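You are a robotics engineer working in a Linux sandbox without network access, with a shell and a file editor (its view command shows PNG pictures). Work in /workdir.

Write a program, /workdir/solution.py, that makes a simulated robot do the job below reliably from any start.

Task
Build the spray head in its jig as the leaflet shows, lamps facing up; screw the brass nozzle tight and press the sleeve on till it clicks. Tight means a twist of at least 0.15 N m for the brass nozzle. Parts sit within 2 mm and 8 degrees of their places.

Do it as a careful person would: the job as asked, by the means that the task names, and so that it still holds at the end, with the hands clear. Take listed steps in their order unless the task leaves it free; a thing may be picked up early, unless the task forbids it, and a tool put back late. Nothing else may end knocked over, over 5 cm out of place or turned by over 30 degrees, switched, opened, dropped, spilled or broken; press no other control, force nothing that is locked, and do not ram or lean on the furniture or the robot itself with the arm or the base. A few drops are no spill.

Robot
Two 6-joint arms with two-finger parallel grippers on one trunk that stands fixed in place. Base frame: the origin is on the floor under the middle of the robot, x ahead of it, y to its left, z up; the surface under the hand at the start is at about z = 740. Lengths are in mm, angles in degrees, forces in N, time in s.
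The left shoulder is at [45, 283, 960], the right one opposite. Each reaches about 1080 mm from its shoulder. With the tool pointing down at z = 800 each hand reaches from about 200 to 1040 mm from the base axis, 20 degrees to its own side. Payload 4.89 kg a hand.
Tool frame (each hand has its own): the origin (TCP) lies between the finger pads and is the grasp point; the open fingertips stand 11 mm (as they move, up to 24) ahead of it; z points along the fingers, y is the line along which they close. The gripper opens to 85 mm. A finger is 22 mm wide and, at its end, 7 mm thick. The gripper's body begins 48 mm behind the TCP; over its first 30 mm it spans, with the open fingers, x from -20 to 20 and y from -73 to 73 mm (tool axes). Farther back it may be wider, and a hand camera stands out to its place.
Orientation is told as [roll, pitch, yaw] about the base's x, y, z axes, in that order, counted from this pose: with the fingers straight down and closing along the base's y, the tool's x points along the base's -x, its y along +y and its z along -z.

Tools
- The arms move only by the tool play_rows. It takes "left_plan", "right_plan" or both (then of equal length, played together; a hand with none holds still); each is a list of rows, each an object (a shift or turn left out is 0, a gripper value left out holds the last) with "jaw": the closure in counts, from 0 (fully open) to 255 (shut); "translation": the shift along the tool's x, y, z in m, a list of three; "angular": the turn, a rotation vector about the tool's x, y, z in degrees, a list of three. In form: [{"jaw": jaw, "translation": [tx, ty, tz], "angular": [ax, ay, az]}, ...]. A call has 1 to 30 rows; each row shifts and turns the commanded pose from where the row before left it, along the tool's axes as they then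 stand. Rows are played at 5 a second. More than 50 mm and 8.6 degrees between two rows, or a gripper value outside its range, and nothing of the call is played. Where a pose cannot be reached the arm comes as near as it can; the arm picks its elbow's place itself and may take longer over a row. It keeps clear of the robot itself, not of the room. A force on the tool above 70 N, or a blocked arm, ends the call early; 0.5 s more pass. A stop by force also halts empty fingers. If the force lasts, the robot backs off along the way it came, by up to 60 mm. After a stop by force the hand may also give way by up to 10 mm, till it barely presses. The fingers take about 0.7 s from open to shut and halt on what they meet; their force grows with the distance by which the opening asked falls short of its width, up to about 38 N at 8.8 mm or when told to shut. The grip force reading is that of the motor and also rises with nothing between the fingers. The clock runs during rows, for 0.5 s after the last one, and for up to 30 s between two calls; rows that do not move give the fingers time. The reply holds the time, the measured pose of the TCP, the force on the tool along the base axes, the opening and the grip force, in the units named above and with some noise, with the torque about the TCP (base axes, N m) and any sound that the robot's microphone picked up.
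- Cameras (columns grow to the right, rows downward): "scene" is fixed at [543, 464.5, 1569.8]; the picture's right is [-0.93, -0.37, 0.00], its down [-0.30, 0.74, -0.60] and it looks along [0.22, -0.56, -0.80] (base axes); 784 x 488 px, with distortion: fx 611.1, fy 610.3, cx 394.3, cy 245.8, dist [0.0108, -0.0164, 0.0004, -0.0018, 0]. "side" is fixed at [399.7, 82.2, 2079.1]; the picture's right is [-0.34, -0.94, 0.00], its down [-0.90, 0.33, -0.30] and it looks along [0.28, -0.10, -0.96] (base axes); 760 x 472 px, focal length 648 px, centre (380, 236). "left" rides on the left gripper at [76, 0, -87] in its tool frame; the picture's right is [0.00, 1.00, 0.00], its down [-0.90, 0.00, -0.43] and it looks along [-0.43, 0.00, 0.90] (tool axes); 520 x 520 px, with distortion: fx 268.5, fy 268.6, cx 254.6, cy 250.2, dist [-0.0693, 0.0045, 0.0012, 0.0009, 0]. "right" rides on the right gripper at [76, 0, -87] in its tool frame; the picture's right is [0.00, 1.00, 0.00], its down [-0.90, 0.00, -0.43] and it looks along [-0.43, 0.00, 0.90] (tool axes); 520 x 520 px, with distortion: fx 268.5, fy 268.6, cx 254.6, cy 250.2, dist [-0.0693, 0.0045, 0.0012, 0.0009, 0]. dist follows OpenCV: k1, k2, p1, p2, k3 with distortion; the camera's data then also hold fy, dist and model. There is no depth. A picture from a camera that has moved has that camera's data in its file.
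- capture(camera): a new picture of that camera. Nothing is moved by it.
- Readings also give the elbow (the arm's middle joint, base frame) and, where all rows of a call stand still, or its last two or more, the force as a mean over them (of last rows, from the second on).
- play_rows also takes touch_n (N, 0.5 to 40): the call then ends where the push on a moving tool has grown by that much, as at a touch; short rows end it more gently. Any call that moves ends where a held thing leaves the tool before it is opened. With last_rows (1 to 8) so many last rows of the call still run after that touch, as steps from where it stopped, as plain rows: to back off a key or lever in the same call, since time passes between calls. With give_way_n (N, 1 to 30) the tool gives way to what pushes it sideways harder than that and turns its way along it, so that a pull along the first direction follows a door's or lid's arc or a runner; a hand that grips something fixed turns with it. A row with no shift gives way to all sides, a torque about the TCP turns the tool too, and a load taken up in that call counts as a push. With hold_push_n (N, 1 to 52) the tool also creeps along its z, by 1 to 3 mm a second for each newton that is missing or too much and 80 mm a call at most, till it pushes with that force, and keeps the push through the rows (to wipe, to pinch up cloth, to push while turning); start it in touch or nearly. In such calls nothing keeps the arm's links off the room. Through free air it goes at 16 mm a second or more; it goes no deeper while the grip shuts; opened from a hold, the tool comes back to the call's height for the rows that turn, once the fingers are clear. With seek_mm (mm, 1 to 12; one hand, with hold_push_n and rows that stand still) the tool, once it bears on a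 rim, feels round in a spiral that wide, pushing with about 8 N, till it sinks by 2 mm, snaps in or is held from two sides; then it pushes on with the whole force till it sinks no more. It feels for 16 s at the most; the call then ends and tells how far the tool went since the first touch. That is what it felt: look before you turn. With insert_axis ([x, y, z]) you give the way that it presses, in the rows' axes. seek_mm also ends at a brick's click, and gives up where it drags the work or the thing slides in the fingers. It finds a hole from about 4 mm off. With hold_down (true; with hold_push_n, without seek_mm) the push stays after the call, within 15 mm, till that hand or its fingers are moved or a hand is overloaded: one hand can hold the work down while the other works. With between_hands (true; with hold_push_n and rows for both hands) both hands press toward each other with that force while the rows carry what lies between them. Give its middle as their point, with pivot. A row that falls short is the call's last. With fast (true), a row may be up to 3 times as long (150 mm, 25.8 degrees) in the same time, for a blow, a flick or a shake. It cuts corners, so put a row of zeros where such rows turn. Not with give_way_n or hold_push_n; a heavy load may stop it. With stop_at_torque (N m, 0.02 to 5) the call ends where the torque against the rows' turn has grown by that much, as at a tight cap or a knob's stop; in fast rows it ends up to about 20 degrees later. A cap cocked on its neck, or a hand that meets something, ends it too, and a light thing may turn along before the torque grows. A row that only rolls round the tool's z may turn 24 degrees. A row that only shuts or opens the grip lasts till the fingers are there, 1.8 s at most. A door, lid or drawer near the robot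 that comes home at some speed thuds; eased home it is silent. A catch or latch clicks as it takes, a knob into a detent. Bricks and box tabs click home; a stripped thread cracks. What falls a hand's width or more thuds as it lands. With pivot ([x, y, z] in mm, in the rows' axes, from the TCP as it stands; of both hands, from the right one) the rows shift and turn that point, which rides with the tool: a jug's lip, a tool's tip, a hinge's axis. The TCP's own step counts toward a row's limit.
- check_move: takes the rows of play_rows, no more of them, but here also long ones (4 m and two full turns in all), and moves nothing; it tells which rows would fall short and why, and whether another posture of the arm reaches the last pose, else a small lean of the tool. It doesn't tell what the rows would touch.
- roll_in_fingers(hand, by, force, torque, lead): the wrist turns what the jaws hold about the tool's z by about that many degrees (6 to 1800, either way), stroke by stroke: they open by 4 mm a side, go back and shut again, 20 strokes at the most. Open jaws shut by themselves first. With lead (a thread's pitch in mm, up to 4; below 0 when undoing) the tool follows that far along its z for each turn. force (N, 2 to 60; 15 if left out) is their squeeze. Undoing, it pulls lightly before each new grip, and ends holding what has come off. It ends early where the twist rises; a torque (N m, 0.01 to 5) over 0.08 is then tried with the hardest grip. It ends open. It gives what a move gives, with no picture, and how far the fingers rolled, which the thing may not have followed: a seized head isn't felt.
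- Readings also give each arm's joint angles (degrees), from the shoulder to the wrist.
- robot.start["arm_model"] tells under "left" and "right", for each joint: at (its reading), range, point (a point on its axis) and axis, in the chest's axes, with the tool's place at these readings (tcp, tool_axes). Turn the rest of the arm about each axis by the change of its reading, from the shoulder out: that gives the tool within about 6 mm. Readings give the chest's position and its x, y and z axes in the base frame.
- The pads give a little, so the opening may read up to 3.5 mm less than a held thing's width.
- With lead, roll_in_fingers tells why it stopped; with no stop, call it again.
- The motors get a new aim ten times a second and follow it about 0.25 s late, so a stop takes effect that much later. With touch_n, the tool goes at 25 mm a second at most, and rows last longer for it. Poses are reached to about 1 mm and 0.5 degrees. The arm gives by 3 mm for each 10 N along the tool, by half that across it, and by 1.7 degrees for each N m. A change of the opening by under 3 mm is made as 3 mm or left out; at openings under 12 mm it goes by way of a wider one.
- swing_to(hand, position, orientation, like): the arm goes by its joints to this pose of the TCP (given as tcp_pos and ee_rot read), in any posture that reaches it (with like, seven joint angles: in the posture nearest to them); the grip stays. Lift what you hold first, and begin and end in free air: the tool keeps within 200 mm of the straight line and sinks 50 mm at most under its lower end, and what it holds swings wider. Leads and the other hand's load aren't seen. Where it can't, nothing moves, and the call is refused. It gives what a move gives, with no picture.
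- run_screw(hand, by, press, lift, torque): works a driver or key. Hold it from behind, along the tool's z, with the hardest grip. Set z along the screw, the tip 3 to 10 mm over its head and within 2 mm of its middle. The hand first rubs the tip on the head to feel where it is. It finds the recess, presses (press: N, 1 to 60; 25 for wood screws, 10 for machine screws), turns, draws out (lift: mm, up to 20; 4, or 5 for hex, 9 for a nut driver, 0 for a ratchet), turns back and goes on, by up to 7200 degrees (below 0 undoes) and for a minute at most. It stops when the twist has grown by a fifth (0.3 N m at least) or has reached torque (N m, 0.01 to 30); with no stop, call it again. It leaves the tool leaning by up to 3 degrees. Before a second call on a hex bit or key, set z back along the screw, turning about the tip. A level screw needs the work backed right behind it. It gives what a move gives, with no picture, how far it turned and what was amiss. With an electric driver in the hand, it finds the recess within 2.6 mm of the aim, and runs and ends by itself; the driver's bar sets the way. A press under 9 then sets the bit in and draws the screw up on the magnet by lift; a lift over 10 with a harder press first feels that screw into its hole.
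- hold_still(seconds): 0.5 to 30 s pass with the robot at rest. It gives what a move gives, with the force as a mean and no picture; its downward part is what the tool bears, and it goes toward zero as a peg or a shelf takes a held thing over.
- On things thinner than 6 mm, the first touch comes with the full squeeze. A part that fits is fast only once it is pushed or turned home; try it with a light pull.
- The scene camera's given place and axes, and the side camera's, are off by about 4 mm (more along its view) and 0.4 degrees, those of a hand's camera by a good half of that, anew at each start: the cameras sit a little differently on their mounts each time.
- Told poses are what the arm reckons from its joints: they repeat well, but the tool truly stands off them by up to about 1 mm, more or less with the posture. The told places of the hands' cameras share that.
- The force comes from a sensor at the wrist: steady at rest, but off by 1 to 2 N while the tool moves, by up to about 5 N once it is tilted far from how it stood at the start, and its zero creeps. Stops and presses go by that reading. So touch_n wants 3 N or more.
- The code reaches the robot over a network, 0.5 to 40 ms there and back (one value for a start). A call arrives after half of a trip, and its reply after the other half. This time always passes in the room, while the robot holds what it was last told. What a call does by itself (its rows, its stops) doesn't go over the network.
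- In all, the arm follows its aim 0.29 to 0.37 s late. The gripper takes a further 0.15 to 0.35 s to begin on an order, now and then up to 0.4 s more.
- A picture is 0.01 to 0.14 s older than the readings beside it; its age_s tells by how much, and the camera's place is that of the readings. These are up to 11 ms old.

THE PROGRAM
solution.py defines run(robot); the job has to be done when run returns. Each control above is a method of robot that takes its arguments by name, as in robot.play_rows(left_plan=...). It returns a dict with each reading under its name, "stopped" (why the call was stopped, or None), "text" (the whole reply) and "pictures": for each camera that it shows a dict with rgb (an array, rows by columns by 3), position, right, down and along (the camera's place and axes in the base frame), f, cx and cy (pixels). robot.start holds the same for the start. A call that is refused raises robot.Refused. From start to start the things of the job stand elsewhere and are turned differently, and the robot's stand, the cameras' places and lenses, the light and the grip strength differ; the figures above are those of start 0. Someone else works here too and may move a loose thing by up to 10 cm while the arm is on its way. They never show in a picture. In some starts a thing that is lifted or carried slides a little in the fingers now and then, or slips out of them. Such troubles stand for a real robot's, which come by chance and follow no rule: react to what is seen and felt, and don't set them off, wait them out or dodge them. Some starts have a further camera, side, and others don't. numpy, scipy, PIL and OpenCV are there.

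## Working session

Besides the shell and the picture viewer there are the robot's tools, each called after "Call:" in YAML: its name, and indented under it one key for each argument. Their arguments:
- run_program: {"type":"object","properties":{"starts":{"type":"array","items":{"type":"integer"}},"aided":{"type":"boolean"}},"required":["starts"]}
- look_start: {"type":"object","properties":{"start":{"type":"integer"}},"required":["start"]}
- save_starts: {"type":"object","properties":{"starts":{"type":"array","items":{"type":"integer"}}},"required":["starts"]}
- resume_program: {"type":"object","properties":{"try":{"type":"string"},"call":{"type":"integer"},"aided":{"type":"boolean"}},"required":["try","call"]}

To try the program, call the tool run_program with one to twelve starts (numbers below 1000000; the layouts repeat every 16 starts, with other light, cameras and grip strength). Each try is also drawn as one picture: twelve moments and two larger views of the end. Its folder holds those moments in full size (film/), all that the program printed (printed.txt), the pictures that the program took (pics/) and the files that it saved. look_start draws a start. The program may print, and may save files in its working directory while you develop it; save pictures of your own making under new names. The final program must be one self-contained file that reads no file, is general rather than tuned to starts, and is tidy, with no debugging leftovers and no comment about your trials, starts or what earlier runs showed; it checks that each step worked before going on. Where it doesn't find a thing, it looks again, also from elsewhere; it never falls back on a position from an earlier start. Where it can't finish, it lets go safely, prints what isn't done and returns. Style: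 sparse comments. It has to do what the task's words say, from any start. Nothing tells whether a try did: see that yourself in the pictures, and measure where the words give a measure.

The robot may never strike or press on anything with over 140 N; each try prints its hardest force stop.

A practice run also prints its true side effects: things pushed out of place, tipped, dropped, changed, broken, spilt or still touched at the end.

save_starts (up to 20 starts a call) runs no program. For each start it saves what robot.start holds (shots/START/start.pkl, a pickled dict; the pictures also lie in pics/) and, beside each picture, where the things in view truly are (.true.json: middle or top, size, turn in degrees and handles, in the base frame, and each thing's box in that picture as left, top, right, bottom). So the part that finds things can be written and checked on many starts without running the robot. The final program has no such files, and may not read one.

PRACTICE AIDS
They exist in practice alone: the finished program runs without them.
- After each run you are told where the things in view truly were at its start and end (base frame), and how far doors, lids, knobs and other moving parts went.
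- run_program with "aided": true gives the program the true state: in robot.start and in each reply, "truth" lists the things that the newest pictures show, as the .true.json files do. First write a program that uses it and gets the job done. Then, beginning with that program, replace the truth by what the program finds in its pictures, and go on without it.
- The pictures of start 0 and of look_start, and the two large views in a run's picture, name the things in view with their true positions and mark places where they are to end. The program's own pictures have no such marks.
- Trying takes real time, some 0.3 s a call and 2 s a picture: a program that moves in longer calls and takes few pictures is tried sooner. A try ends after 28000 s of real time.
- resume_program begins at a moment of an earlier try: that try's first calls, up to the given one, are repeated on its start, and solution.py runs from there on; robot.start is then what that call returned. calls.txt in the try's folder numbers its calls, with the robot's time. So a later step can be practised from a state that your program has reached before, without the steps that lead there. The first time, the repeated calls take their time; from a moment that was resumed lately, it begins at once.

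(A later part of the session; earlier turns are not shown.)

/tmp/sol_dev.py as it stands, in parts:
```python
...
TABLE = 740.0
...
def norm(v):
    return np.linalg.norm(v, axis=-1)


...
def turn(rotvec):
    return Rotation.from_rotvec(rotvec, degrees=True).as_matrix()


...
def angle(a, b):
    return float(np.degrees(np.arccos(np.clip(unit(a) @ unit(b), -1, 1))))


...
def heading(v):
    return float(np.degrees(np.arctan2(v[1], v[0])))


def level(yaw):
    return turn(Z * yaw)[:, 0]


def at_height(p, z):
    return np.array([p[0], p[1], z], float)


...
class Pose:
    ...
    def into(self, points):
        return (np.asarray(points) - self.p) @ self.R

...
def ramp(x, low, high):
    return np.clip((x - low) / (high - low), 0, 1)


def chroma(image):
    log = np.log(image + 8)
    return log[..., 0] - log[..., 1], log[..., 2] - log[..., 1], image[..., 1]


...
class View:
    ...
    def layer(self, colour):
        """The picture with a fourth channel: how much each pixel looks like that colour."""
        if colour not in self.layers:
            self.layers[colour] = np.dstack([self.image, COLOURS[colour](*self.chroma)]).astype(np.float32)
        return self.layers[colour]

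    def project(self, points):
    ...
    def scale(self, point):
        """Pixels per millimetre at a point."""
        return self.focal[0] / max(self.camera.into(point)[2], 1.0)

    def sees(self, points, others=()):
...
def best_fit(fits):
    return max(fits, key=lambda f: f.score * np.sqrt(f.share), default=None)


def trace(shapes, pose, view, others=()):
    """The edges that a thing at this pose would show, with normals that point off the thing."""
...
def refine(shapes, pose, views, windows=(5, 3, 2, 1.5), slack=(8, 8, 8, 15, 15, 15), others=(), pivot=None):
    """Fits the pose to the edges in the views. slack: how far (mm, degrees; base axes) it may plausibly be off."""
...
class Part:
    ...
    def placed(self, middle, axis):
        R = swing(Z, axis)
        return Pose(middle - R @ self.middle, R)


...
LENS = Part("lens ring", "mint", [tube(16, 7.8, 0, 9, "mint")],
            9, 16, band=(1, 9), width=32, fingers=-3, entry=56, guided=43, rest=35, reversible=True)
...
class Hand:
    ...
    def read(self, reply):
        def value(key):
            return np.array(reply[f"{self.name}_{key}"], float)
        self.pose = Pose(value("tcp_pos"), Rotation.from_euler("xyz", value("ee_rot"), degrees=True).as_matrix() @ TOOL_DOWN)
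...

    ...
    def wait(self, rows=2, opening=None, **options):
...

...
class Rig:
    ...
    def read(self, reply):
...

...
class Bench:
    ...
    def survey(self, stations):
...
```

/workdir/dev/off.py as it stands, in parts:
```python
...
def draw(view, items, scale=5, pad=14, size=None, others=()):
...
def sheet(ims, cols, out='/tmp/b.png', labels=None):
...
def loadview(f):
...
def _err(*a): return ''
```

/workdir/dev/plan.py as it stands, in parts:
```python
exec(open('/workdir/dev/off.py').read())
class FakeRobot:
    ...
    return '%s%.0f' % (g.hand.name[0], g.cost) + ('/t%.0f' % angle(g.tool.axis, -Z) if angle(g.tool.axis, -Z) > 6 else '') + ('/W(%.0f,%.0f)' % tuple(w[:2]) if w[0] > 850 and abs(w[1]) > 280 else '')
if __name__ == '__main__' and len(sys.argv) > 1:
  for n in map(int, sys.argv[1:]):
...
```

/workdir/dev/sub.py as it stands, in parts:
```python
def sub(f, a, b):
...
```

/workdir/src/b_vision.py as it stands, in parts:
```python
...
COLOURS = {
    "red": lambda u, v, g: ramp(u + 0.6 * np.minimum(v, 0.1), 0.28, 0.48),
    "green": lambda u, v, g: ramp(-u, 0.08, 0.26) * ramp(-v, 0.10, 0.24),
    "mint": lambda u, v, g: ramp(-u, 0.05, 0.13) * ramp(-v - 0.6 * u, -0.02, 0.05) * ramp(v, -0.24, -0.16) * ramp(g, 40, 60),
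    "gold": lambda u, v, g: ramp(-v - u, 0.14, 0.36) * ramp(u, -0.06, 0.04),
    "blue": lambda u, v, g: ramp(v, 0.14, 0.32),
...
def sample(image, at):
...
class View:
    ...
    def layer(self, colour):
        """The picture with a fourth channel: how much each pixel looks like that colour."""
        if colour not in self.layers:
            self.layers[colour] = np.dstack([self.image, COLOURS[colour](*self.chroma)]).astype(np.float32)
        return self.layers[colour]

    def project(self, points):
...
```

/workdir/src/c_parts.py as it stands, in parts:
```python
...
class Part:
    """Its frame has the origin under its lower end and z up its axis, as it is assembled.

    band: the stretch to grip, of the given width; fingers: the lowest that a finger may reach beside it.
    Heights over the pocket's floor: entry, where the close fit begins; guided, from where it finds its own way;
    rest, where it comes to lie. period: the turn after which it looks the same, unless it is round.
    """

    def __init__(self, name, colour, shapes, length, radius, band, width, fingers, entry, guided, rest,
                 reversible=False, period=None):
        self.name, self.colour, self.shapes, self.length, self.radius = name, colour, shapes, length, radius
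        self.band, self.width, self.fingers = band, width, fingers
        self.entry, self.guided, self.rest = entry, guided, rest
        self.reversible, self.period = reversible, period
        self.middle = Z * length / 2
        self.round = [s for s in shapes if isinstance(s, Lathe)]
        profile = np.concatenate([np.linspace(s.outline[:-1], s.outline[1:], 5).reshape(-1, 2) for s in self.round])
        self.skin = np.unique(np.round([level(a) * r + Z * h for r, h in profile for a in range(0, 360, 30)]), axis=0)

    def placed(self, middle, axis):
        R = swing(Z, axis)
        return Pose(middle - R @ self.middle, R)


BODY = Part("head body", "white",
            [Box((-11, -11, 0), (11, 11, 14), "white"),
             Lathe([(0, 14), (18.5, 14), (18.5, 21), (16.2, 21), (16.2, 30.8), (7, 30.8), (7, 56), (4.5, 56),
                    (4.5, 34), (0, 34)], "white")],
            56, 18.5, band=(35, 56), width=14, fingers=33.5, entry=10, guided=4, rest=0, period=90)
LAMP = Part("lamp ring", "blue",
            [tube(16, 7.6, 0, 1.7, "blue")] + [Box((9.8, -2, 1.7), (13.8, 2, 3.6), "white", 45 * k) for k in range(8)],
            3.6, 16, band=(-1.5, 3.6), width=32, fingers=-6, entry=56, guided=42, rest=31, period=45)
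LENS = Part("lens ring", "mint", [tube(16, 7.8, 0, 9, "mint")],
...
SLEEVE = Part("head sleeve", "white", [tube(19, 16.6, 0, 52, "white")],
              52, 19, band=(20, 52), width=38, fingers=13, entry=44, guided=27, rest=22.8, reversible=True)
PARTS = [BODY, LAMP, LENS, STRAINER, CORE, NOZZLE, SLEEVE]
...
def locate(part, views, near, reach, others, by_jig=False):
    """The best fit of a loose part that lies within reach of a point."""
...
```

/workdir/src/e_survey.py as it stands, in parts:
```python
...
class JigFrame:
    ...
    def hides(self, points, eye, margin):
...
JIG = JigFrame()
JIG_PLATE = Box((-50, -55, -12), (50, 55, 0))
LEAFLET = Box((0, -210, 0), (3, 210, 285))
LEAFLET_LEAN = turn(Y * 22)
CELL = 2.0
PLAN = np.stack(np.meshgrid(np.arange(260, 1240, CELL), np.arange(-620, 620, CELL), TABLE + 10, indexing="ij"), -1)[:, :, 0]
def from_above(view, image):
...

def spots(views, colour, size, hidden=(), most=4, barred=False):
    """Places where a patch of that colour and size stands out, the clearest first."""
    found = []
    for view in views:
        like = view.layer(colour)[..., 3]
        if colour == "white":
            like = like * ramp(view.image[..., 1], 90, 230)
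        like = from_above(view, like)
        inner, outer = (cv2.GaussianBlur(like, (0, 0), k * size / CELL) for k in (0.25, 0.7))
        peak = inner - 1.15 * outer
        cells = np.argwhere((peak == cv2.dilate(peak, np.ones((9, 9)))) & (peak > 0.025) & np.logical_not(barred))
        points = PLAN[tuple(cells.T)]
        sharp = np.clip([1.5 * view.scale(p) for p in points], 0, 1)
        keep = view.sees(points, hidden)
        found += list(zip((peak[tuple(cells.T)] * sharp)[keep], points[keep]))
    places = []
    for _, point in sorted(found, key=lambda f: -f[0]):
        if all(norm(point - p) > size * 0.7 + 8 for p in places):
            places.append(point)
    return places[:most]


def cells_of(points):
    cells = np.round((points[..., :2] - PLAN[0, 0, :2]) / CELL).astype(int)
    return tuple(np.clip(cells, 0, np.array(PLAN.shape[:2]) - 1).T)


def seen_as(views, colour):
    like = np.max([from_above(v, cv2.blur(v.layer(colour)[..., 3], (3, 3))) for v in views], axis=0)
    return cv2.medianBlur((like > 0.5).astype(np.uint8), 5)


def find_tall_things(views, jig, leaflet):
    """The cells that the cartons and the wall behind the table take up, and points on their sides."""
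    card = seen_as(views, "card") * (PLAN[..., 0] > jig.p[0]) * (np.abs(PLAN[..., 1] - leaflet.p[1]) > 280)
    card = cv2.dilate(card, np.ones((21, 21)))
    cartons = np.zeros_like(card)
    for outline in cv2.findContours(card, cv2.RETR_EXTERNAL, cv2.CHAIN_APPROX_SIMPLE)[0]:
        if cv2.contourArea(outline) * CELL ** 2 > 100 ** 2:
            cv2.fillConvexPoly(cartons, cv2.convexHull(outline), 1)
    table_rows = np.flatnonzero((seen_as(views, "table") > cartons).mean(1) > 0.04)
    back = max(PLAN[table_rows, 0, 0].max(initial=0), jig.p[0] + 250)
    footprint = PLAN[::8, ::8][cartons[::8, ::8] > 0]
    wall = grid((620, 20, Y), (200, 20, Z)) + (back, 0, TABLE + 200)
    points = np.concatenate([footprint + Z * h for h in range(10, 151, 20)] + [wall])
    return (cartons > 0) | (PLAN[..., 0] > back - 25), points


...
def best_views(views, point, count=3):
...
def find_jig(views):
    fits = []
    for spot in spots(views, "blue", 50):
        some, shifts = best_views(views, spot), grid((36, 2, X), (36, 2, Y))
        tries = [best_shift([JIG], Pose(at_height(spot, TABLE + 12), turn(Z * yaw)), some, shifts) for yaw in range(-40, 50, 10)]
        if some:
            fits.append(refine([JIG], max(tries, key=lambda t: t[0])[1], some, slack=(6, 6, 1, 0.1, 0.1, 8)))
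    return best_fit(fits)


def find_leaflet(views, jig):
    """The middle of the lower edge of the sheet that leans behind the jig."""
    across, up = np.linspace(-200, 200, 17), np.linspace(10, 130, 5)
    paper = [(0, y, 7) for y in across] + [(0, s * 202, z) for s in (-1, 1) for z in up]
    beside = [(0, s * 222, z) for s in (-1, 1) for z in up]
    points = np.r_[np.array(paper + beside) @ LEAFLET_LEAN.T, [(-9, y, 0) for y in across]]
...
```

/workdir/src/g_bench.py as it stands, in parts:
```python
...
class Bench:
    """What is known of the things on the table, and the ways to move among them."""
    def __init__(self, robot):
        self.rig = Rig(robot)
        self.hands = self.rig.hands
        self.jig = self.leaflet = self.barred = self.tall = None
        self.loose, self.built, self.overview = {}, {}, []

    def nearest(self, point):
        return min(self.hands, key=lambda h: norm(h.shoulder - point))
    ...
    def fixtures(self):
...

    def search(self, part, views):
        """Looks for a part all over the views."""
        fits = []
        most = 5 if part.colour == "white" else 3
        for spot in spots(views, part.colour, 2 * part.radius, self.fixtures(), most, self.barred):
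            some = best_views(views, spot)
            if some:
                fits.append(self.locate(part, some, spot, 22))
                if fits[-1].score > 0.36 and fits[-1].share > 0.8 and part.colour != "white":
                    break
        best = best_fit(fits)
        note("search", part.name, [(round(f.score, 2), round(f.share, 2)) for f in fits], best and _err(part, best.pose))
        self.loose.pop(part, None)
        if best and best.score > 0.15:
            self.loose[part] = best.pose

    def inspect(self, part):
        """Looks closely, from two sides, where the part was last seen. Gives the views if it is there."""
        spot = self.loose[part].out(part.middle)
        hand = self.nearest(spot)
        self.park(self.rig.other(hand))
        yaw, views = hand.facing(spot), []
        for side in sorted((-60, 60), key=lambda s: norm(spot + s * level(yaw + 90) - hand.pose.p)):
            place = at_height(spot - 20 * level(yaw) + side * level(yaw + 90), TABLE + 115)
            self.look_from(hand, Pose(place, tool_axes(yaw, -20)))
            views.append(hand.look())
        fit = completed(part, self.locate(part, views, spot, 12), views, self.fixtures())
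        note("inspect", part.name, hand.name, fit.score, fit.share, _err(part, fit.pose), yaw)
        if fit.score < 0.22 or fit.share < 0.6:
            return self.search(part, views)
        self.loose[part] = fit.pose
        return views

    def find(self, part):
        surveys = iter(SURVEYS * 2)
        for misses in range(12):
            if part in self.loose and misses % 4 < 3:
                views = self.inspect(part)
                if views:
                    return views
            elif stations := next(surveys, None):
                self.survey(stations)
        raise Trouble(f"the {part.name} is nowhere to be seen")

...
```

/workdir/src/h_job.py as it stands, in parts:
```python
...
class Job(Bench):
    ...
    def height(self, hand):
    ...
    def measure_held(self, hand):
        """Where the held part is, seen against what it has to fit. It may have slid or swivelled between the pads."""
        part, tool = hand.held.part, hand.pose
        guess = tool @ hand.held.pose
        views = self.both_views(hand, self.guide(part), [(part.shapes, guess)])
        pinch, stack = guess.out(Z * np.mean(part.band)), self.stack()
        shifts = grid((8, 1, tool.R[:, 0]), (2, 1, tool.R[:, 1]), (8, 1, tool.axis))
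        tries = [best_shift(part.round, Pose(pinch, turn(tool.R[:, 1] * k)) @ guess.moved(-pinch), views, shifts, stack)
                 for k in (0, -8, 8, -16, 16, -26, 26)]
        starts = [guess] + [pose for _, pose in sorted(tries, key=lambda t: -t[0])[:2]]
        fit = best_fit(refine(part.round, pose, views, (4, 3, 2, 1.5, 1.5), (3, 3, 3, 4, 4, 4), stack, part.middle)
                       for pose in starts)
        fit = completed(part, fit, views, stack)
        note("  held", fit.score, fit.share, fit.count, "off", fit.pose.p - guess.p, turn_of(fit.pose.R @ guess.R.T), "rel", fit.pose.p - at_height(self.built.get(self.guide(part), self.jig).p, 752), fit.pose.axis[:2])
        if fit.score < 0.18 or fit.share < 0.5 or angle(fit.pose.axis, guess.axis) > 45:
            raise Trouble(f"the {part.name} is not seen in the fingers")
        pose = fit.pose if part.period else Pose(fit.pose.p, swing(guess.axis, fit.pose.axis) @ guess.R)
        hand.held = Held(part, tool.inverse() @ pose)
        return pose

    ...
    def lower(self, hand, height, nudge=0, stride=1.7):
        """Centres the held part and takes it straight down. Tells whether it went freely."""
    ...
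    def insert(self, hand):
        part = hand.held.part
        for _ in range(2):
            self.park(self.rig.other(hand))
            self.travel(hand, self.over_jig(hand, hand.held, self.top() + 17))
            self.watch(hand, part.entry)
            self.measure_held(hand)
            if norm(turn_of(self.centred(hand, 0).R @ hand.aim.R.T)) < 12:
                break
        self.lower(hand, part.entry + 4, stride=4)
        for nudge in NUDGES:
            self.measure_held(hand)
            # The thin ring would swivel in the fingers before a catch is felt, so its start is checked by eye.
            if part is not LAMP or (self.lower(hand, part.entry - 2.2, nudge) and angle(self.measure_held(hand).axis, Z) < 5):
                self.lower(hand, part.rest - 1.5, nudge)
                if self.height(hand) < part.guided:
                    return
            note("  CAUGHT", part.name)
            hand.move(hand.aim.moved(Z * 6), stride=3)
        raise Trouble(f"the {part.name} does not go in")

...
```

```bash
cd /workdir && cat dev/sub.py && grep -n "lens" runs/013_start19/trace.txt | head -5 | cut -c1-200 && cat > /tmp/e.py <<'E'
exec(open('/workdir/dev/sub.py').read())
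sub('e_survey.py','''def spots(views, colour, size, hidden=(), most=4, barred=False):
    """Places where a patch of that colour and size stands out, the clearest first."""
    found = []
    for view in views:
        like = view.layer(colour)[..., 3]
        if colour == "white":
            like = like * ramp(view.image[..., 1], 90, 230)
        like = from_above(view, like)
        inner, outer = (cv2.GaussianBlur(like, (0, 0), k * size / CELL) for k in (0.25, 0.7))
        peak = inner - 1.15 * outer
        cells = np.argwhere((peak == cv2.dilate(peak, np.ones((9, 9)))) & (peak > 0.025) & np.logical_not(barred))
        points = PLAN[tuple(cells.T)]
        sharp = np.clip([1.5 * view.scale(p) for p in points], 0, 1)
        keep = view.sees(points, hidden)
        found += list(zip((peak[tuple(cells.T)] * sharp)[keep], points[keep]))
    places = []
    for _, point in sorted(found, key=lambda f: -f[0]):
        if all(norm(point - p) > size * 0.7 + 8 for p in places):
            places.append(point)
    return places[:most]


def cells_of(points):
    cells = np.round((points[..., :2] - PLAN[0, 0, :2]) / CELL).astype(int)
    return tuple(np.clip(cells, 0, np.array(PLAN.shape[:2]) - 1).T)
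''','''def cells_of(points):
    cells = np.round((points[..., :2] - PLAN[0, 0, :2]) / CELL).astype(int)
    return tuple(np.clip(cells, 0, np.array(PLAN.shape[:2]) - 1).T)


def spots(views, colour, size, height, hidden=(), barred=np.zeros(PLAN.shape[:2], bool)):
    """Places where a patch of that colour and size stands out at a height over the table, the clearest first."""
    found = []
    for view in views:
        like, eye = view.layer(colour)[..., 3], view.camera.p
        if colour == "white":
            like = like * ramp(view.image[..., 1], 60, 245) ** 2
        like = from_above(view, like)
        inner, outer = (cv2.GaussianBlur(like, (0, 0), k * size / CELL) for k in (0.25, 0.7))
        peak = inner - 1.15 * outer
        cells = (peak == cv2.dilate(peak, np.ones((9, 9)))) & (peak > 0.025)
        points = eye + (PLAN[cells] - eye) * (eye[2] - TABLE - height) / (eye[2] - PLAN[0, 0, 2])
        keep = view.sees(points, hidden) & ~barred[cells_of(points)]
        found += list(zip((peak[cells] * np.minimum(380 / norm(points - eye), 1) ** 2)[keep], points[keep]))
    places = []
    for _, point in sorted(found, key=lambda f: -f[0]):
        if all(norm(point - p) > size * 0.4 + 12 for p in places):
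            places.append(point)
    return places
''')
sub('e_survey.py','''    """The cells that the cartons and the wall behind the table take up, and points on their sides."""''','''    """The cells that the leaflet, the cartons and the wall take up, and points on the last two."""''')
sub('e_survey.py','''    return (cartons > 0) | (PLAN[..., 0] > back - 25), points''','''    local = Pose(leaflet.p, leaflet.R @ LEAFLET_LEAN.T).into(PLAN)
    behind = (local[..., 0] > 8) & (np.abs(local[..., 1]) < 205)
    return behind | (cartons > 0) | (PLAN[..., 0] > back - 25), points''')
sub('e_survey.py','''spots(views, "blue", 50):''','''spots(views, "blue", 50, 18)[:5]:''')
sub('c_parts.py','''rest, where it comes to lie. period: the turn after which it looks the same, unless it is round.
''','''rest, where it comes to lie. period: the turn after which it looks the same, unless it is round.
    share: how much of its outline has to be seen to believe that it is there.
''')
sub('c_parts.py','''                 reversible=False, period=None):''','''                 reversible=False, period=None, share=0.6):''')
sub('c_parts.py','''        self.reversible, self.period = reversible, period''','''        self.reversible, self.period, self.share = reversible, period, share''')
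sub('c_parts.py','''rest=0, period=90)''','''rest=0, period=90, share=0.75)''')
sub('c_parts.py','''rest=31, period=45)''','''rest=31, period=45, share=0.52)''')
sub('c_parts.py','''rest=22.8, reversible=True)''','''rest=22.8, reversible=True, share=0.78)''')
sub('g_bench.py','''        fits = []
        most = 5 if part.colour == "white" else 3
        for spot in spots(views, part.colour, 2 * part.radius, self.fixtures(), most, self.barred):
            some = best_views(views, spot)
            if some:
                fits.append(self.locate(part, some, spot, 22))
                if fits[-1].score > 0.36 and fits[-1].share > 0.8 and part.colour != "white":
                    break
        best = best_fit(fits)
        note("search", part.name, [(round(f.score, 2), round(f.share, 2)) for f in fits], best and _err(part, best.pose))
        self.loose.pop(part, None)
        if best and best.score > 0.15:
            self.loose[part] = best.pose
''','''        def worth(fit):
            middle = fit.pose.out(part.middle)
            misled = sum(norm(middle - p) < 25 for p in self.not_there[part])
            return fit.score * fit.share ** 2 * 0.6 ** misled
        fits = []
        places = spots(views, part.colour, 2 * part.radius, min(part.radius, part.length) + 4, self.fixtures(), self.barred)
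        for spot in places[:7 if part.colour == "white" else 4]:
            some = best_views(views, spot)
            fit = some and self.locate(part, some, spot, 15 + 0.6 * part.radius)
            if fit and fit.score > 0.12 and fit.share > 0.75 * part.share and not self.barred[cells_of(fit.pose.out(part.middle))]:
                fits.append(fit)
                if worth(fit) > 0.4 * part.share + 0.07:
                    break
        self.loose.pop(part, None)
        if fits:
            self.loose[part] = max(fits, key=worth).pose
        note("search", part.name, [(round(f.score, 2), round(f.share, 2)) for f in fits], fits and _err(part, self.loose[part]))
''')
sub('g_bench.py','''    def inspect(self, part):''','''    def inspect(self, part, leniency):''')
sub('g_bench.py','''        if fit.score < 0.22 or fit.share < 0.6:
            return self.search(part, views)
''','''        if fit.score < 0.2 - leniency / 3 or fit.share < part.share - leniency:
            self.not_there[part].append(spot)
            return self.search(part, views)
''')
sub('g_bench.py','''self.inspect(part)
''','''self.inspect(part, 0.012 * misses)
''')
sub('g_bench.py','''        self.loose, self.built, self.overview = {}, {}, []
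''','''        self.loose, self.built, self.overview = {}, {}, []
        self.not_there = {part: [] for part in PARTS}
''')
sub('h_job.py','''        if fit.score < 0.18 or fit.share < 0.5 or angle(fit.pose.axis, guess.axis) > 45:''','''        if fit.score < 0.12 or fit.share < 0.45 or angle(fit.pose.axis, guess.axis) > 45:''')
sub('h_job.py','''                self.lower(hand, part.rest - 1.5, nudge)
                if self.height(hand) < part.guided:
''','''                self.lower(hand, part.rest - 1.5, nudge)
                if part is BODY and self.height(hand) > part.guided:
                    hand.wait(3, hold_push_n=8, seek_mm=2.5)
                if self.height(hand) < part.guided:
''')
E
python3 /tmp/e.py && cat > dev/survey.py <<'E'
exec(open('/workdir/dev/off.py').read())
def offbench(d, idx=range(4)):
    views=[loadview(f'{d}/view{i:03d}.pkl') for i in idx]
    b=Bench.__new__(Bench); b.loose={}; b.built={}; b.not_there={p:[] for p in PARTS}
    fit=find_jig(views); b.jig=Pose(at_height(fit.pose.p, TABLE + 12), turn(Z * heading(fit.pose.R[:, 0])))
    b.leaflet=find_leaflet(views,b.jig); b.barred,b.tall=find_tall_things(views,b.jig,b.leaflet)
    return b,views
if __name__=='__main__':
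  for d in sys.argv[1:]:
    t=time.time(); b,views=offbench(d); T={}
    for v in views:
        for o in (v.truth.values() if isinstance(v.truth,dict) else v.truth): T[o['name']]=o
    out=[]; last=[]
    def note(*a): last[:]=a
    for p in PARTS:
        b.search(p,views)
        e=norm(b.loose[p].out(p.middle)-T[p.name]['middle']) if p in b.loose and p.name in T else -1
        out.append(f"{p.name.split()[-2 if 'ring' in p.name else -1][:4]} {e:.0f}{'!!' if not 0<=e<12 else ''}"+(str(last[2]).replace(' ','').replace('0.','.') if p.colour=='white' or len(last[2])!=1 else ''))
    print(d[-11:],f'{time.time()-t:.0f}s',' '.join(out),flush=True)
E
python3 -c "
import pickle;d=pickle.load(open('/workdir/runs/013_start21/view001.pkl','rb'));t=d['truth'];print(type(t));print(list(t.items())[0] if isinstance(t,dict) else t[0])"
```

```text
def sub(f, a, b):
    f='/workdir/'+f; s=open(f).read(); assert s.count(a)==1,(f,a,s.count(a)); open(f,'w').write(s.replace(a,b))
10:   # search lens ring [(0.42, 0.91)] at [746. 242. 757.] ax [-0.03 -0.03  1.  ] err [-0.8 -0.5  1.2]
108:   # inspect lens ring left 0.21 0.53 at [747. 241. 756.] ax [-0.61 -0.09  0.79] err [-0.2 -0.7  0.2] -3.68
109:   # search lens ring [(0.21, 0.52)] at [746. 242. 756.] ax [-0.71  0.05  0.7 ] err [-0.7 -0.4  0.3]
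114:   # inspect lens ring left 0.39 0.7 at [746. 242. 757.] ax [-0.01  0.01  1.  ] err [-0.9 -0.3  0.7] -3.68
145:   #   on work lens ring 0.51 0.99 136 [-0.31 -0.56 35.78] [-0.  0.] [788.0, 797.0] 0 -102.0
<class 'dict'>
('head body', {'name': 'head body', 'centre': [827.0, 38.0, 768.0], 'size': [36.0, 36.0, 56.0], 'yaw': 98.0, 'tilt': 0, 'foot_top_z': [740.0, 796.0]})Traceback (most recent call last):
  File "/tmp/e.py", line 2, in <module>
    sub('e_survey.py','''def spots(views, colour, size, hidden=(), most=4, barred=False):
    ~~~^^^^^^^^^^^^^^^^^^^^^^^^^^^^^^^^^^^^^^^^^^^^^^^^^^^^^^^^^^^^^^^^^^^^^^^^^^^^^^^^^^
        """Places where a patch of that colour and size stands out, the clearest first."""
        ^^^^^^^^^^^^^^^^^^^^^^^^^^^^^^^^^^^^^^^^^^^^^^^^^^^^^^^^^^^^^^^^^^^^^^^^^^^^^^^^^^
    ...<46 lines>...
        return places
        ^^^^^^^^^^^^^
    ''')
    ^^^^
  File "<string>", line 2, in sub
FileNotFoundError: [Errno 2] No such file or directory: '/workdir/e_survey.py'
```

```bash
cd /workdir && cat > dev/sub.py <<'E'
def sub(f, a, b):
    f='/workdir/'+(f if '/' in f else 'src/'+f); s=open(f).read(); assert s.count(a)==1,(f,a,s.count(a)); open(f,'w').write(s.replace(a,b))
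E
python3 /tmp/e.py && cat > dev/survey.py <<'E'
exec(open('/workdir/dev/off.py').read())
def offbench(d, idx=range(4)):
    views=[loadview(f'{d}/view{i:03d}.pkl') for i in idx]
    b=Bench.__new__(Bench); b.loose={}; b.built={}; b.not_there={p:[] for p in PARTS}
    fit=find_jig(views); b.jig=Pose(at_height(fit.pose.p, TABLE + 12), turn(Z * heading(fit.pose.R[:, 0])))
    b.leaflet=find_leaflet(views,b.jig); b.barred,b.tall=find_tall_things(views,b.jig,b.leaflet)
    return b,views
if sys.argv[0].endswith('survey.py'):
  for d in sys.argv[1:]:
    t=time.time(); b,views=offbench(d); T={}
    for v in views: T.update(v.truth)
    out=[]; last=[]
    def note(*a): last[:]=a
    for p in PARTS:
        b.search(p,views)
        e=norm(b.loose[p].out(p.middle)-T[p.name]['centre']) if p in b.loose and p.name in T else -1
        out.append(f"{p.name.split()[-2 if 'ring' in p.name else -1][:4]} {e:.0f}{'!!' if not 0<=e<12 else ''}"+(str(last[2]).replace(' ','').replace('0.','.') if p.colour=='white' or len(last[2])!=1 else ''))
    print(d[-11:],f'{time.time()-t:.0f}s',' '.join(out),flush=True)
E
export OMP_NUM_THREADS=1; ls -d runs/01[123]_* | xargs -P2 -n9 python3 dev/survey.py
```

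```text
013_start17 50s body 2[(.46,.86),(.26,.6)] lamp 2 lens 1 stra 3 core 2 nozz 2 slee 1[(.53,.96)]
011_start13 55s body 17!![(.3,.67),(.47,.9)] lamp 8 lens 2 stra 2[(.35,.81),(.39,.82)] core 1 nozz 2[(.36,.75),(.36,.75)] slee 2[(.58,.97)]
011_start15 29s body 2[(.49,.94)] lamp 13!! lens 2 stra 2 core 1 nozz 1 slee 1[(.55,1.0)]
013_start19 56s body 15!![(.24,.58),(.53,.93)] lamp 1 lens 2 stra 2[(.39,.76),(.39,.76)] core 1 nozz 8 slee 2[(.5,.99)]
/011_start2 57s body -1!![] lamp 2 lens 1 stra 18!! core 2 nozz 5[(.4,.86),(.4,.86)] slee 3[(.61,.97)]
013_start20 44s body 2[(.46,.93)] lamp 2 lens 4[(.52,.64),(.45,.55),(.36,1.0)] stra 3[(.26,.72),(.26,.74)] core 2 nozz 1 slee 1[(.52,.95)]
/011_start8 43s body 0[(.46,.92)] lamp 1 lens 1 stra 1 core 1 nozz 1[(.35,.83),(.35,.83)] slee 1[(.57,.98)]
013_start21 81s body 2[(.21,.63),(.39,.86)] lamp 1 lens 0 stra 4 core 4 nozz 6 slee 1[(.44,.91)]
012_start10 67s body 96!![(.32,.7)] lamp 1 lens 1 stra 5 core 1 nozz 3 slee 1[(.61,.99)]
013_start22 75s body 3[(.35,.72),(.43,.87)] lamp 3 lens 3 stra 3[(.36,.78),(.36,.79)] core 1 nozz 1[(.42,.85),(.42,.85)] slee 2[(.67,.99)]
012_start12 56s body 1[(.27,.6),(.22,.59),(.5,.87)] lamp 1 lens 1 stra 4 core 2 nozz 2 slee 2[(.49,.93)]
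013_start23 50s body 1[(.32,.71),(.18,.59),(.5,.93)] lamp 4 lens 1 stra 2 core 2 nozz 2[(.41,.84),(.44,.85)] slee 2[(.67,.96)]
012_start13 62s body 3[(.49,.97)] lamp 3 lens 2 stra 2[(.34,.82),(.4,.83)] core 2 nozz 2[(.37,.79),(.37,.79)] slee 2[(.6,.98)]
012_start15 32s body 2[(.48,.91)] lamp 2 lens 10 stra 2 core 1 nozz 1 slee 1[(.56,.99)]
013_start25 82s body 2[(.19,.58),(.36,.85)] lamp 2 lens 2 stra 4[(.31,.81),(.3,.81)] core 1 nozz 2[(.37,.79),(.37,.79)] slee 1[(.44,.94)]
013_start16 80s body 3[(.44,.86),(.21,.58)] lamp 11 lens 2 stra 2 core 3 nozz 7[(.38,.83),(.38,.82)] slee 2[(.68,.98)]
013_start27 63s body 14!![(.33,.67),(.53,.91)] lamp 3 lens 1 stra 2[(.36,.88),(.36,.88)] core 2 nozz 4 slee 1[(.66,.99)]
013_start30 34s body 16!![(.53,.92)] lamp 1 lens 1 stra 2[(.38,.85),(.38,.85)] core 2 nozz 0 slee 1[(.68,.99)]
```

```bash
cd /workdir && cat > /tmp/t1.py <<'E'
exec(open('/workdir/dev/survey.py').read())
ims=[]
for d in ('011_start2','012_start10','013_start25'):
    b,views=offbench('/workdir/runs/'+d); T={}
    for v in views: T.update(v.truth)
    c=np.array(T['head body']['centre']); s=spots(views,'white',37,22,b.fixtures(),b.barred)
    print(d,c,[ (int(p[0]),int(p[1])) for p in s[:14]], np.argmin([norm(p-c) for p in s]))
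    for v in views[:2]:
        im=np.clip(v.image,0,255).astype(np.uint8).copy()
        for k,p in enumerate(s[:12]):
            q=v.project(p[None])[0].astype(int); cv2.putText(im,str(k),tuple(q.tolist()),0,0.5,(255,0,255),1)
        ims.append(im[:380])
sheet(ims[::2]+ims[1::2],3)
E
python3 /tmp/t1.py
```

```text
011_start2 [798. 128. 768.] [(579, 65), (591, 94), (904, -90), (701, 134), (699, 59), (759, 48), (927, 295), (906, -46), (773, 92), (792, 127), (685, 88), (655, 347), (914, 2), (923, 229)] 9
012_start10 [965. 156. 768.] [(648, -63), (754, -146), (750, -71), (810, -146), (813, -69), (633, -86), (970, -323), (916, 57), (964, 158), (962, -237), (935, -113), (735, -112), (933, -86), (923, -36)] 8
013_start25 [650.  67. 768.] [(892, -5), (753, -48), (807, -50), (647, 65), (748, 27), (969, -117), (977, 269), (809, 32), (971, 92), (975, 208), (973, 127), (735, -18), (730, -239), (728, -125)] 3
```

View /tmp/b.png

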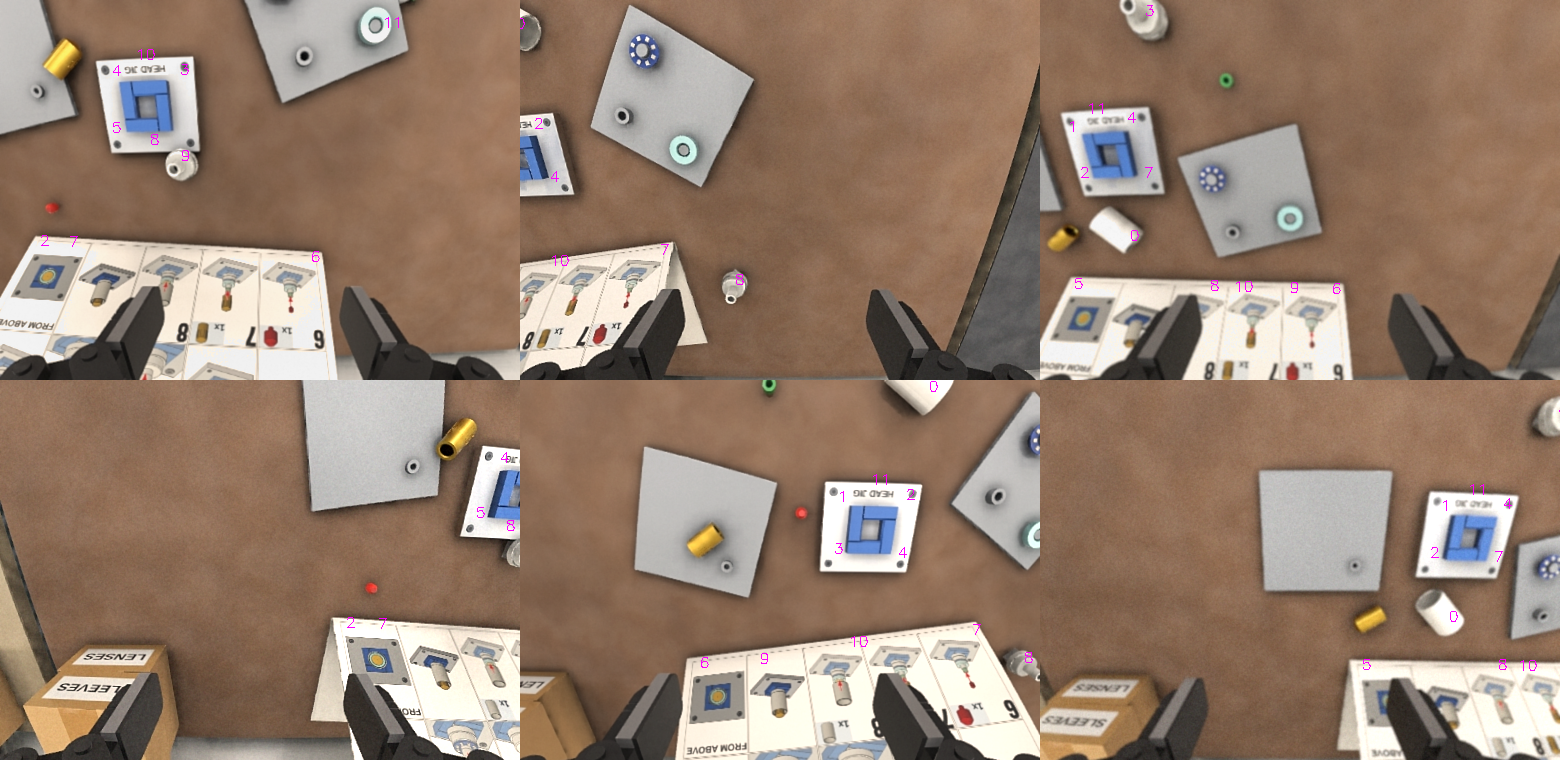

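```bash
cd /workdir && cat > /tmp/e.py <<'E'
exec(open('/workdir/dev/sub.py').read())
s=open('/workdir/src/e_survey.py').read()
a=s[s.index('def spots('):s.index('def seen_as')]
sub('e_survey.py',a,'''def spots(views, colour, size, height, fixtures=()):
    """Places where a patch of that colour and size stands out at a height over the table, the clearest first."""
    found = []
    for view in views:
        like, eye = view.layer(colour)[..., 3], view.camera.p

        def along_rays(points, h):
            return eye + (points.reshape(-1, 3) - eye) * (eye[2] - TABLE - h) / (eye[2] - PLAN[0, 0, 2])
        if colour == "white":
            like = like * ramp(view.image[..., 1], 90, 235)
        like = from_above(view, like)
        for shape, pose in fixtures:
            covered = shape.hides(pose.into(along_rays(PLAN[::2, ::2], 1)), pose.into(eye), 3)
            like *= ~covered.reshape(len(like) // 2, -1).repeat(2, 0).repeat(2, 1)
        inner, outer = (cv2.GaussianBlur(like, (0, 0), k * size / CELL) for k in (0.25, 0.7))
        peak = inner - 1.15 * outer
        cells = (peak == cv2.dilate(peak, np.ones((9, 9)))) & (peak > 0.025)
        points = along_rays(PLAN[cells], height)
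        keep = view.sees(points)
        found += list(zip((peak[cells] * np.minimum(380 / norm(points - eye), 1) ** 2)[keep], points[keep]))
    places = []
    for _, point in sorted(found, key=lambda f: -f[0]):
        if all(norm(point - p) > size * 0.4 + 12 for p in places):
            places.append(point)
    return places


''')
s=open('/workdir/src/g_bench.py').read()
a=s[s.index('    def search('):s.index('    def inspect')]
sub('g_bench.py',a,'''    def search(self, part, views):
        """Looks for a part all over the views, and last on the jig, against which it may not stand out."""
        def worth(fit):
            misled = sum(norm(fit.pose.out(part.middle) - p) < 25 for p in self.not_there[part])
            return fit.score * fit.share ** 2 * 0.6 ** misled
        masks = [(LEAFLET, self.leaflet), (JIG_PLATE if part.colour == "white" else JIG, self.jig)]
        places = spots(views, part.colour, 2 * part.radius, min(part.radius, part.length) + 4, masks)
        places = [p for p in places if not self.barred[cells_of(p)]][:7 if part.colour == "white" else 4]
        on_jig, fits = [self.jig.p + 33 * level(a) for a in range(0, 360, 60)], []
        for spot in places + on_jig:
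            some = best_views(views, spot)
            if spot is on_jig[0] and any(worth(fit) > 0.3 * part.share ** 2 for fit in fits):
                break
            fit = some and self.locate(part, some, spot, 15 + 0.6 * part.radius)
            if fit and fit.score > 0.12 and fit.share > 0.75 * part.share and not self.barred[cells_of(fit.pose.out(part.middle))]:
                fits.append(fit)
                if worth(fit) > 0.55 * part.share ** 2:
                    break
        self.loose.pop(part, None)
        if fits:
            self.loose[part] = max(fits, key=worth).pose
        note("search", part.name, [(round(f.score, 2), round(f.share, 2)) for f in fits], fits and _err(part, self.loose[part]))

''')
E
python3 /tmp/e.py; export OMP_NUM_THREADS=1; ls -d runs/01[123]_* | xargs -P2 -n9 python3 dev/survey.py
```

```text
013_start17 39s body 2[(.46,.86)] lamp 2 lens 1 stra 3 core 2 nozz 2 slee 1[(.53,.96)]
011_start13 46s body 15!![(.52,.94)] lamp 8 lens 2 stra 2 core 1 nozz 2 slee 2[(.58,.98)]
013_start19 40s body 15!![(.55,.94)] lamp 1 lens 2 stra 2 core 1 nozz 8 slee 2[(.5,.98)]
011_start15 36s body 2[(.53,.94)] lamp 13!! lens 2 stra 2 core 1 nozz 1 slee 1[(.55,1.0)]
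/011_start2 36s body 1[(.45,.89)] lamp 2 lens 1 stra 18!! core 2 nozz 5 slee 3[(.61,.97)]
013_start20 44s body 2[(.46,.93)] lamp 2 lens 847!! stra 3[(.26,.72),(.26,.74)] core 2 nozz 1 slee 1[(.52,.95)]
/011_start8 36s body 0[(.41,.92)] lamp 1 lens 1 stra 1 core 1 nozz 1 slee 1[(.57,.98)]
012_start10 37s body 1[(.51,.94)] lamp 1 lens 1 stra 5 core 1 nozz 3 slee 1[(.61,.99)]
013_start21 71s body 2[(.39,.87)] lamp 176!![(.18,.63),(.27,.61),(.31,.61),(.27,.58),(.32,.63),(.34,.65),(.25,.51)] lens 0 stra 4 core 4 nozz 6 slee 1[(.45,.93)]
013_start22 31s body 3[(.43,.88)] lamp 3 lens 3 stra 3 core 1 nozz 1 slee 2[(.67,.99)]
012_start12 39s body 1[(.27,.6),(.5,.88)] lamp 125!![(.22,.59),(.26,.57),(.28,.57),(.41,.81)] lens 1 stra 4 core 2 nozz 2 slee 2[(.49,.93)]
013_start23 31s body 1[(.32,.71),(.48,.93)] lamp 4 lens 1 stra 2 core 2 nozz 2 slee 2[(.68,.96)]
012_start13 46s body 13!![(.49,.96)] lamp 3 lens 2 stra 2 core 2 nozz 2 slee 2[(.6,.98)]
012_start15 29s body 2[(.48,.91)] lamp 2 lens 10 stra 2 core 1 nozz 1 slee 1[(.55,.99)]
013_start25 68s body 2[(.36,.84)] lamp 108!![(.18,.56),(.2,.47),(.37,.96)] lens 2 stra 4 core 1 nozz 2 slee 1[(.43,.93)]
013_start16 37s body 3[(.44,.86)] lamp 11 lens 2 stra 2 core 3 nozz 2 slee 2[(.69,.98)]
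013_start27 35s body 6[(.53,.9)] lamp 3 lens 1 stra 2 core 2 nozz 4 slee 1[(.67,1.0)]
013_start30 33s body 16!![(.33,.67),(.53,.92)] lamp 1 lens 1 stra 2 core 2 nozz 0 slee 2[(.79,1.0)]
```

```bash
cd /workdir && cat > /tmp/e.py <<'E'
exec(open('/workdir/dev/sub.py').read())
sub('g_bench.py','''        """Looks for a part all over the views, and last on the jig, against which it may not stand out."""''','''        """Looks for a part all over the views. One that went missing at the jig may lie on it without standing out."""''')
sub('g_bench.py','''        on_jig, fits = [self.jig.p + 33 * level(a) for a in range(0, 360, 60)], []
        for spot in places + on_jig:
            some = best_views(views, spot)
            if spot is on_jig[0] and any(worth(fit) > 0.3 * part.share ** 2 for fit in fits):
                break
''','''        if any(norm((p - self.jig.p)[:2]) < 80 for p in self.not_there[part]):
            places += [self.jig.p + 33 * level(a) for a in range(0, 360, 60)]
        fits = []
        for spot in places:
            some = best_views(views, spot)
''')
sub('g_bench.py','''                if worth(fit) > 0.55 * part.share ** 2:''','''                if fit.share > part.share + 0.1 and worth(fit) > 0.55 * part.share ** 2:''')
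E
python3 /tmp/e.py; cat > /tmp/t1.py <<'E'
exec(open('/workdir/dev/survey.py').read())
d='/workdir/runs/013_start19'
import re
L=open(d+'/trace.txt').read().split('\n')
idx=[int(re.search(r'view(\d+)',l)[1]) for l in L[103:113] if 'view' in l]; print(idx)
b,_=offbench(d); ims=[]
for pair in (idx[:2],idx[2:4]):
    views=[loadview(f'{d}/view{i:03d}.pkl') for i in pair]
    f=b.locate(LENS,views,np.array([746,242,757.]),12); print(f.score,f.share,f.pose.axis,f.pose.out(LENS.middle))
    g=refine(LENS.round,LENS.placed(np.array([747,242,756.]),Z),views,(3,2,1.5),pivot=LENS.middle); print(g.score,g.share,g.pose.axis,g.pose.out(LENS.middle))
    ims+=[draw(v,[(LENS.round,g.pose)],size=330) for v in views]
sheet(ims,4)
E
python3 /tmp/t1.py
```

```text
[24, 25, 26, 27]
0.21306357093277195 0.5111111111111111 [-0.61 -0.08  0.79] [746.58 241.39 756.1 ]
0.23427976717088114 0.7052023121387283 [-0.02  0.    1.  ] [746.31 241.59 756.78]
0.4013373302409009 0.7283236994219653 [-0.01  0.01  1.  ] [746.07 241.75 756.76]
0.2839535829324783 0.6473988439306358 [-0.01  0.02  1.  ] [746.12 241.73 756.59]
```

View /tmp/b.png

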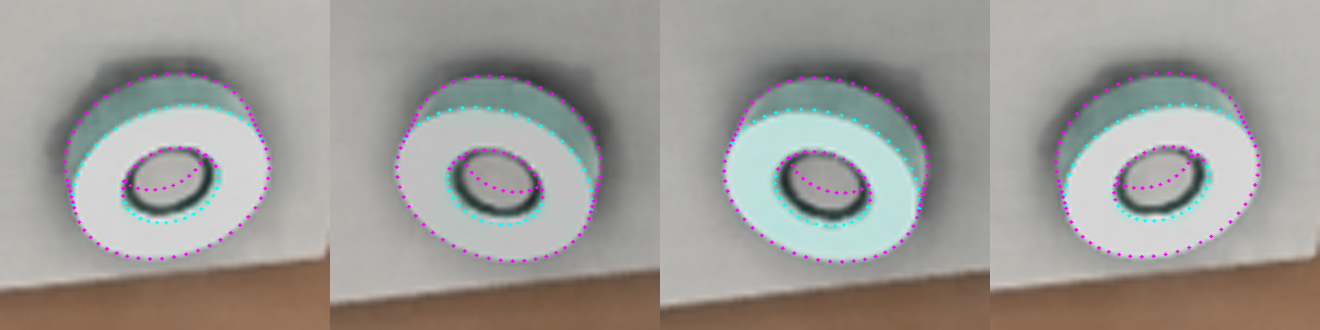

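```bash
cd /workdir && cat > /tmp/e.py <<'E'
exec(open('/workdir/dev/sub.py').read())
sub('b_vision.py','''            self.layers[colour] = np.dstack([self.image, COLOURS[colour](*self.chroma)]).astype(np.float32)
        return self.layers[colour]
''','''            like = COLOURS[colour](*self.chroma)
            if colour in ("mint", "gold"):
                like = np.maximum(like, self.overexposed(like))
            self.layers[colour] = np.dstack([self.image, like]).astype(np.float32)
        return self.layers[colour]

    def overexposed(self, like):
        """A patch that is too bright to show its colour is taken to have that of its rim."""
        count, patches = cv2.connectedComponents(self.clipped.astype(np.uint8))
        grown = cv2.dilate(patches.astype(np.float32), np.ones((5, 5))).astype(int)
        rim = grown * ~self.clipped
        share = np.bincount(rim.ravel(), like.ravel(), count) / (np.bincount(rim.ravel(), minlength=count) + 1)
        return ramp(share, 0.15, 0.35)[grown] * (grown > 0) * cv2.dilate(self.clipped.astype(np.uint8), np.ones((3, 3)))
''')
E
python3 /tmp/e.py; python3 /tmp/t1.py; cat > /tmp/t2.py <<'E'
exec(open('/workdir/dev/off.py').read())
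for d in sorted(glob.glob('/workdir/runs/01[123]_*')):
    o=[]
    for f in sorted(glob.glob(d+'/view*.pkl'))[:30]:
        v=loadview(f); t=v.truth.get('lens ring')
        if t and t['centre'][2]<760:
            pts=np.array(t['centre'])+Z*4.5+np.array([level(a)*12 for a in range(0,360,30)])
            if v.sees(pts).all():
                q=v.project(pts); o.append((sample(v.clipped.astype(np.float32),q).mean(), sample(v.layer('mint'),q)[:,3].mean()))
    o=np.array(o); print(d[-11:],len(o),'clipped',(o[:,0]>0.5).sum(),'like sorted',np.sort(o[:,1])[:6])
E
python3 /tmp/t2.py
```

```text
[24, 25, 26, 27]
0.31855815925565206 0.8323699421965318 [-0.02 -0.    1.  ] [746.32 241.59 756.77]
0.317474791516576 0.8323699421965318 [-0.02 -0.    1.  ] [746.33 241.59 756.76]
0.4598172991983971 0.9075144508670521 [-0.01 -0.    1.  ] [746.12 241.75 756.79]
0.459789524259679 0.9127906976744186 [-0.01  0.    1.  ] [746.14 241.74 756.77]
011_start13 14 clipped 0 like sorted [0.11 0.17 0.2  0.2  0.22 0.22]
011_start15 10 clipped 0 like sorted [0.   0.01 0.44 1.   1.   1.  ]
/011_start2 8 clipped 0 like sorted [0.36 0.92 0.95 0.95 0.98 1.  ]
/011_start8 14 clipped 0 like sorted [0.13 0.14 0.15 0.17 0.18 0.2 ]
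012_start10 11 clipped 0 like sorted [0.42 0.43 0.57 0.69 0.75 0.85]
012_start12 15 clipped 0 like sorted [0.43 0.43 0.51 0.75 0.77 0.77]
012_start13 12 clipped 0 like sorted [0.   0.17 0.29 0.94 1.   1.  ]
012_start15 13 clipped 0 like sorted [0.   0.07 0.47 1.   1.   1.  ]
013_start16 8 clipped 0 like sorted [0.01 0.01 0.01 0.02 0.3  0.95]
013_start17 10 clipped 0 like sorted [0.   0.19 0.37 0.69 1.   1.  ]
013_start19 9 clipped 5 like sorted [0.03 0.17 0.51 0.56 0.73 0.93]
013_start20 6 clipped 0 like sorted [0.39 0.45 0.73 0.93 1.   1.  ]
013_start21 14 clipped 0 like sorted [0.17 0.22 0.22 0.22 0.24 0.27]
013_start22 11 clipped 0 like sorted [0.61 0.96 1.   1.   1.   1.  ]
013_start23 9 clipped 0 like sorted [0.48 0.77 0.83 0.88 0.99 1.  ]
013_start25 15 clipped 0 like sorted [0.   0.05 0.2  0.29 0.3  0.48]
013_start27 14 clipped 3 like sorted [0.38 0.42 0.43 0.45 0.53 0.59]
013_start30 11 clipped 0 like sorted [0.39 0.58 0.88 0.9  0.94 0.95]
```

```bash
cd /workdir && cat > /tmp/t2.py <<'E'
exec(open('/workdir/dev/off.py').read())
ims=[];lab=[]
for d in ['013_start16','013_start21','011_start8','013_start25','012_start15','013_start19']:
    n=0
    for f in sorted(glob.glob('/workdir/runs/'+d+'/view*.pkl'))[:30]:
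        v=loadview(f); t=v.truth.get('lens ring')
        if t and t['centre'][2]<760:
            c=np.array(t['centre'],float)
            pts=c+Z*4.5+np.array([level(a)*12 for a in range(0,360,30)])
            if v.sees(pts).all():
                q=v.project(pts); m=sample(v.layer('mint'),q)
                if m[:,3].mean()<0.3 and n<3:
                    n+=1; q=v.project(c[None])[0]; r=35*v.scale(c); size=170
                    M=np.array([[2*r/size,0,q[0]-r],[0,2*r/size,q[1]-r]])
                    ims.append(cv2.warpAffine(np.clip(v.image,0,255).astype(np.uint8),M,(size,size),flags=cv2.INTER_CUBIC|cv2.WARP_INVERSE_MAP))
                    lab.append(f"{d[-2:]} {f[-7:-4]} {v.name[0]} {m[:,3].mean():.2f}"); print(lab[-1],m[:,:3].mean(0), np.round(chroma(m[:,:3].mean(0))[:2],3), round(norm(v.camera.p-c)))
sheet(ims,8,labels=lab)
E
python3 /tmp/t2.py
```

```text
16 023 r 0.02 [213.86 208.75 194.69] [ 0.02 -0.07] 450
16 025 r 0.01 [212.75 207.42 193.8 ] [ 0.02 -0.06] 450
16 027 r 0.01 [214.32 208.11 194.71] [ 0.03 -0.06] 450
21 008 r 0.27 [224.12 233.74 225.9 ] [-0.04 -0.03] 435
21 010 r 0.28 [220.21 228.37 222.9 ] [-0.04 -0.02] 435
21 012 r 0.22 [214.18 222.03 217.54] [-0.04 -0.02] 435
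t8 008 r 0.15 [243.33 252.48 240.71] [-0.04 -0.05] 429
t8 010 r 0.18 [243.61 254.02 242.35] [-0.04 -0.05] 429
t8 012 r 0.13 [241.76 251.14 238.12] [-0.04 -0.05] 429
25 005 l 0.20 [224.68 236.19 231.79] [-0.05 -0.02] 413
25 016 l 0.30 [201.25 213.73 206.29] [-0.06 -0.03] 393
25 020 r 0.00 [162.   153.44 141.2 ] [ 0.05 -0.08] 426
15 008 r 0.00 [161.04 153.45 139.51] [ 0.05 -0.09] 419
15 012 r 0.07 [188.03 184.69 172.91] [ 0.02 -0.06] 419
19 002 l 0.17 [216.22 230.84 226.77] [-0.06 -0.02] 411
19 025 l 0.03 [190.29 192.16 191.14] [-0.01 -0.  ] 206
```

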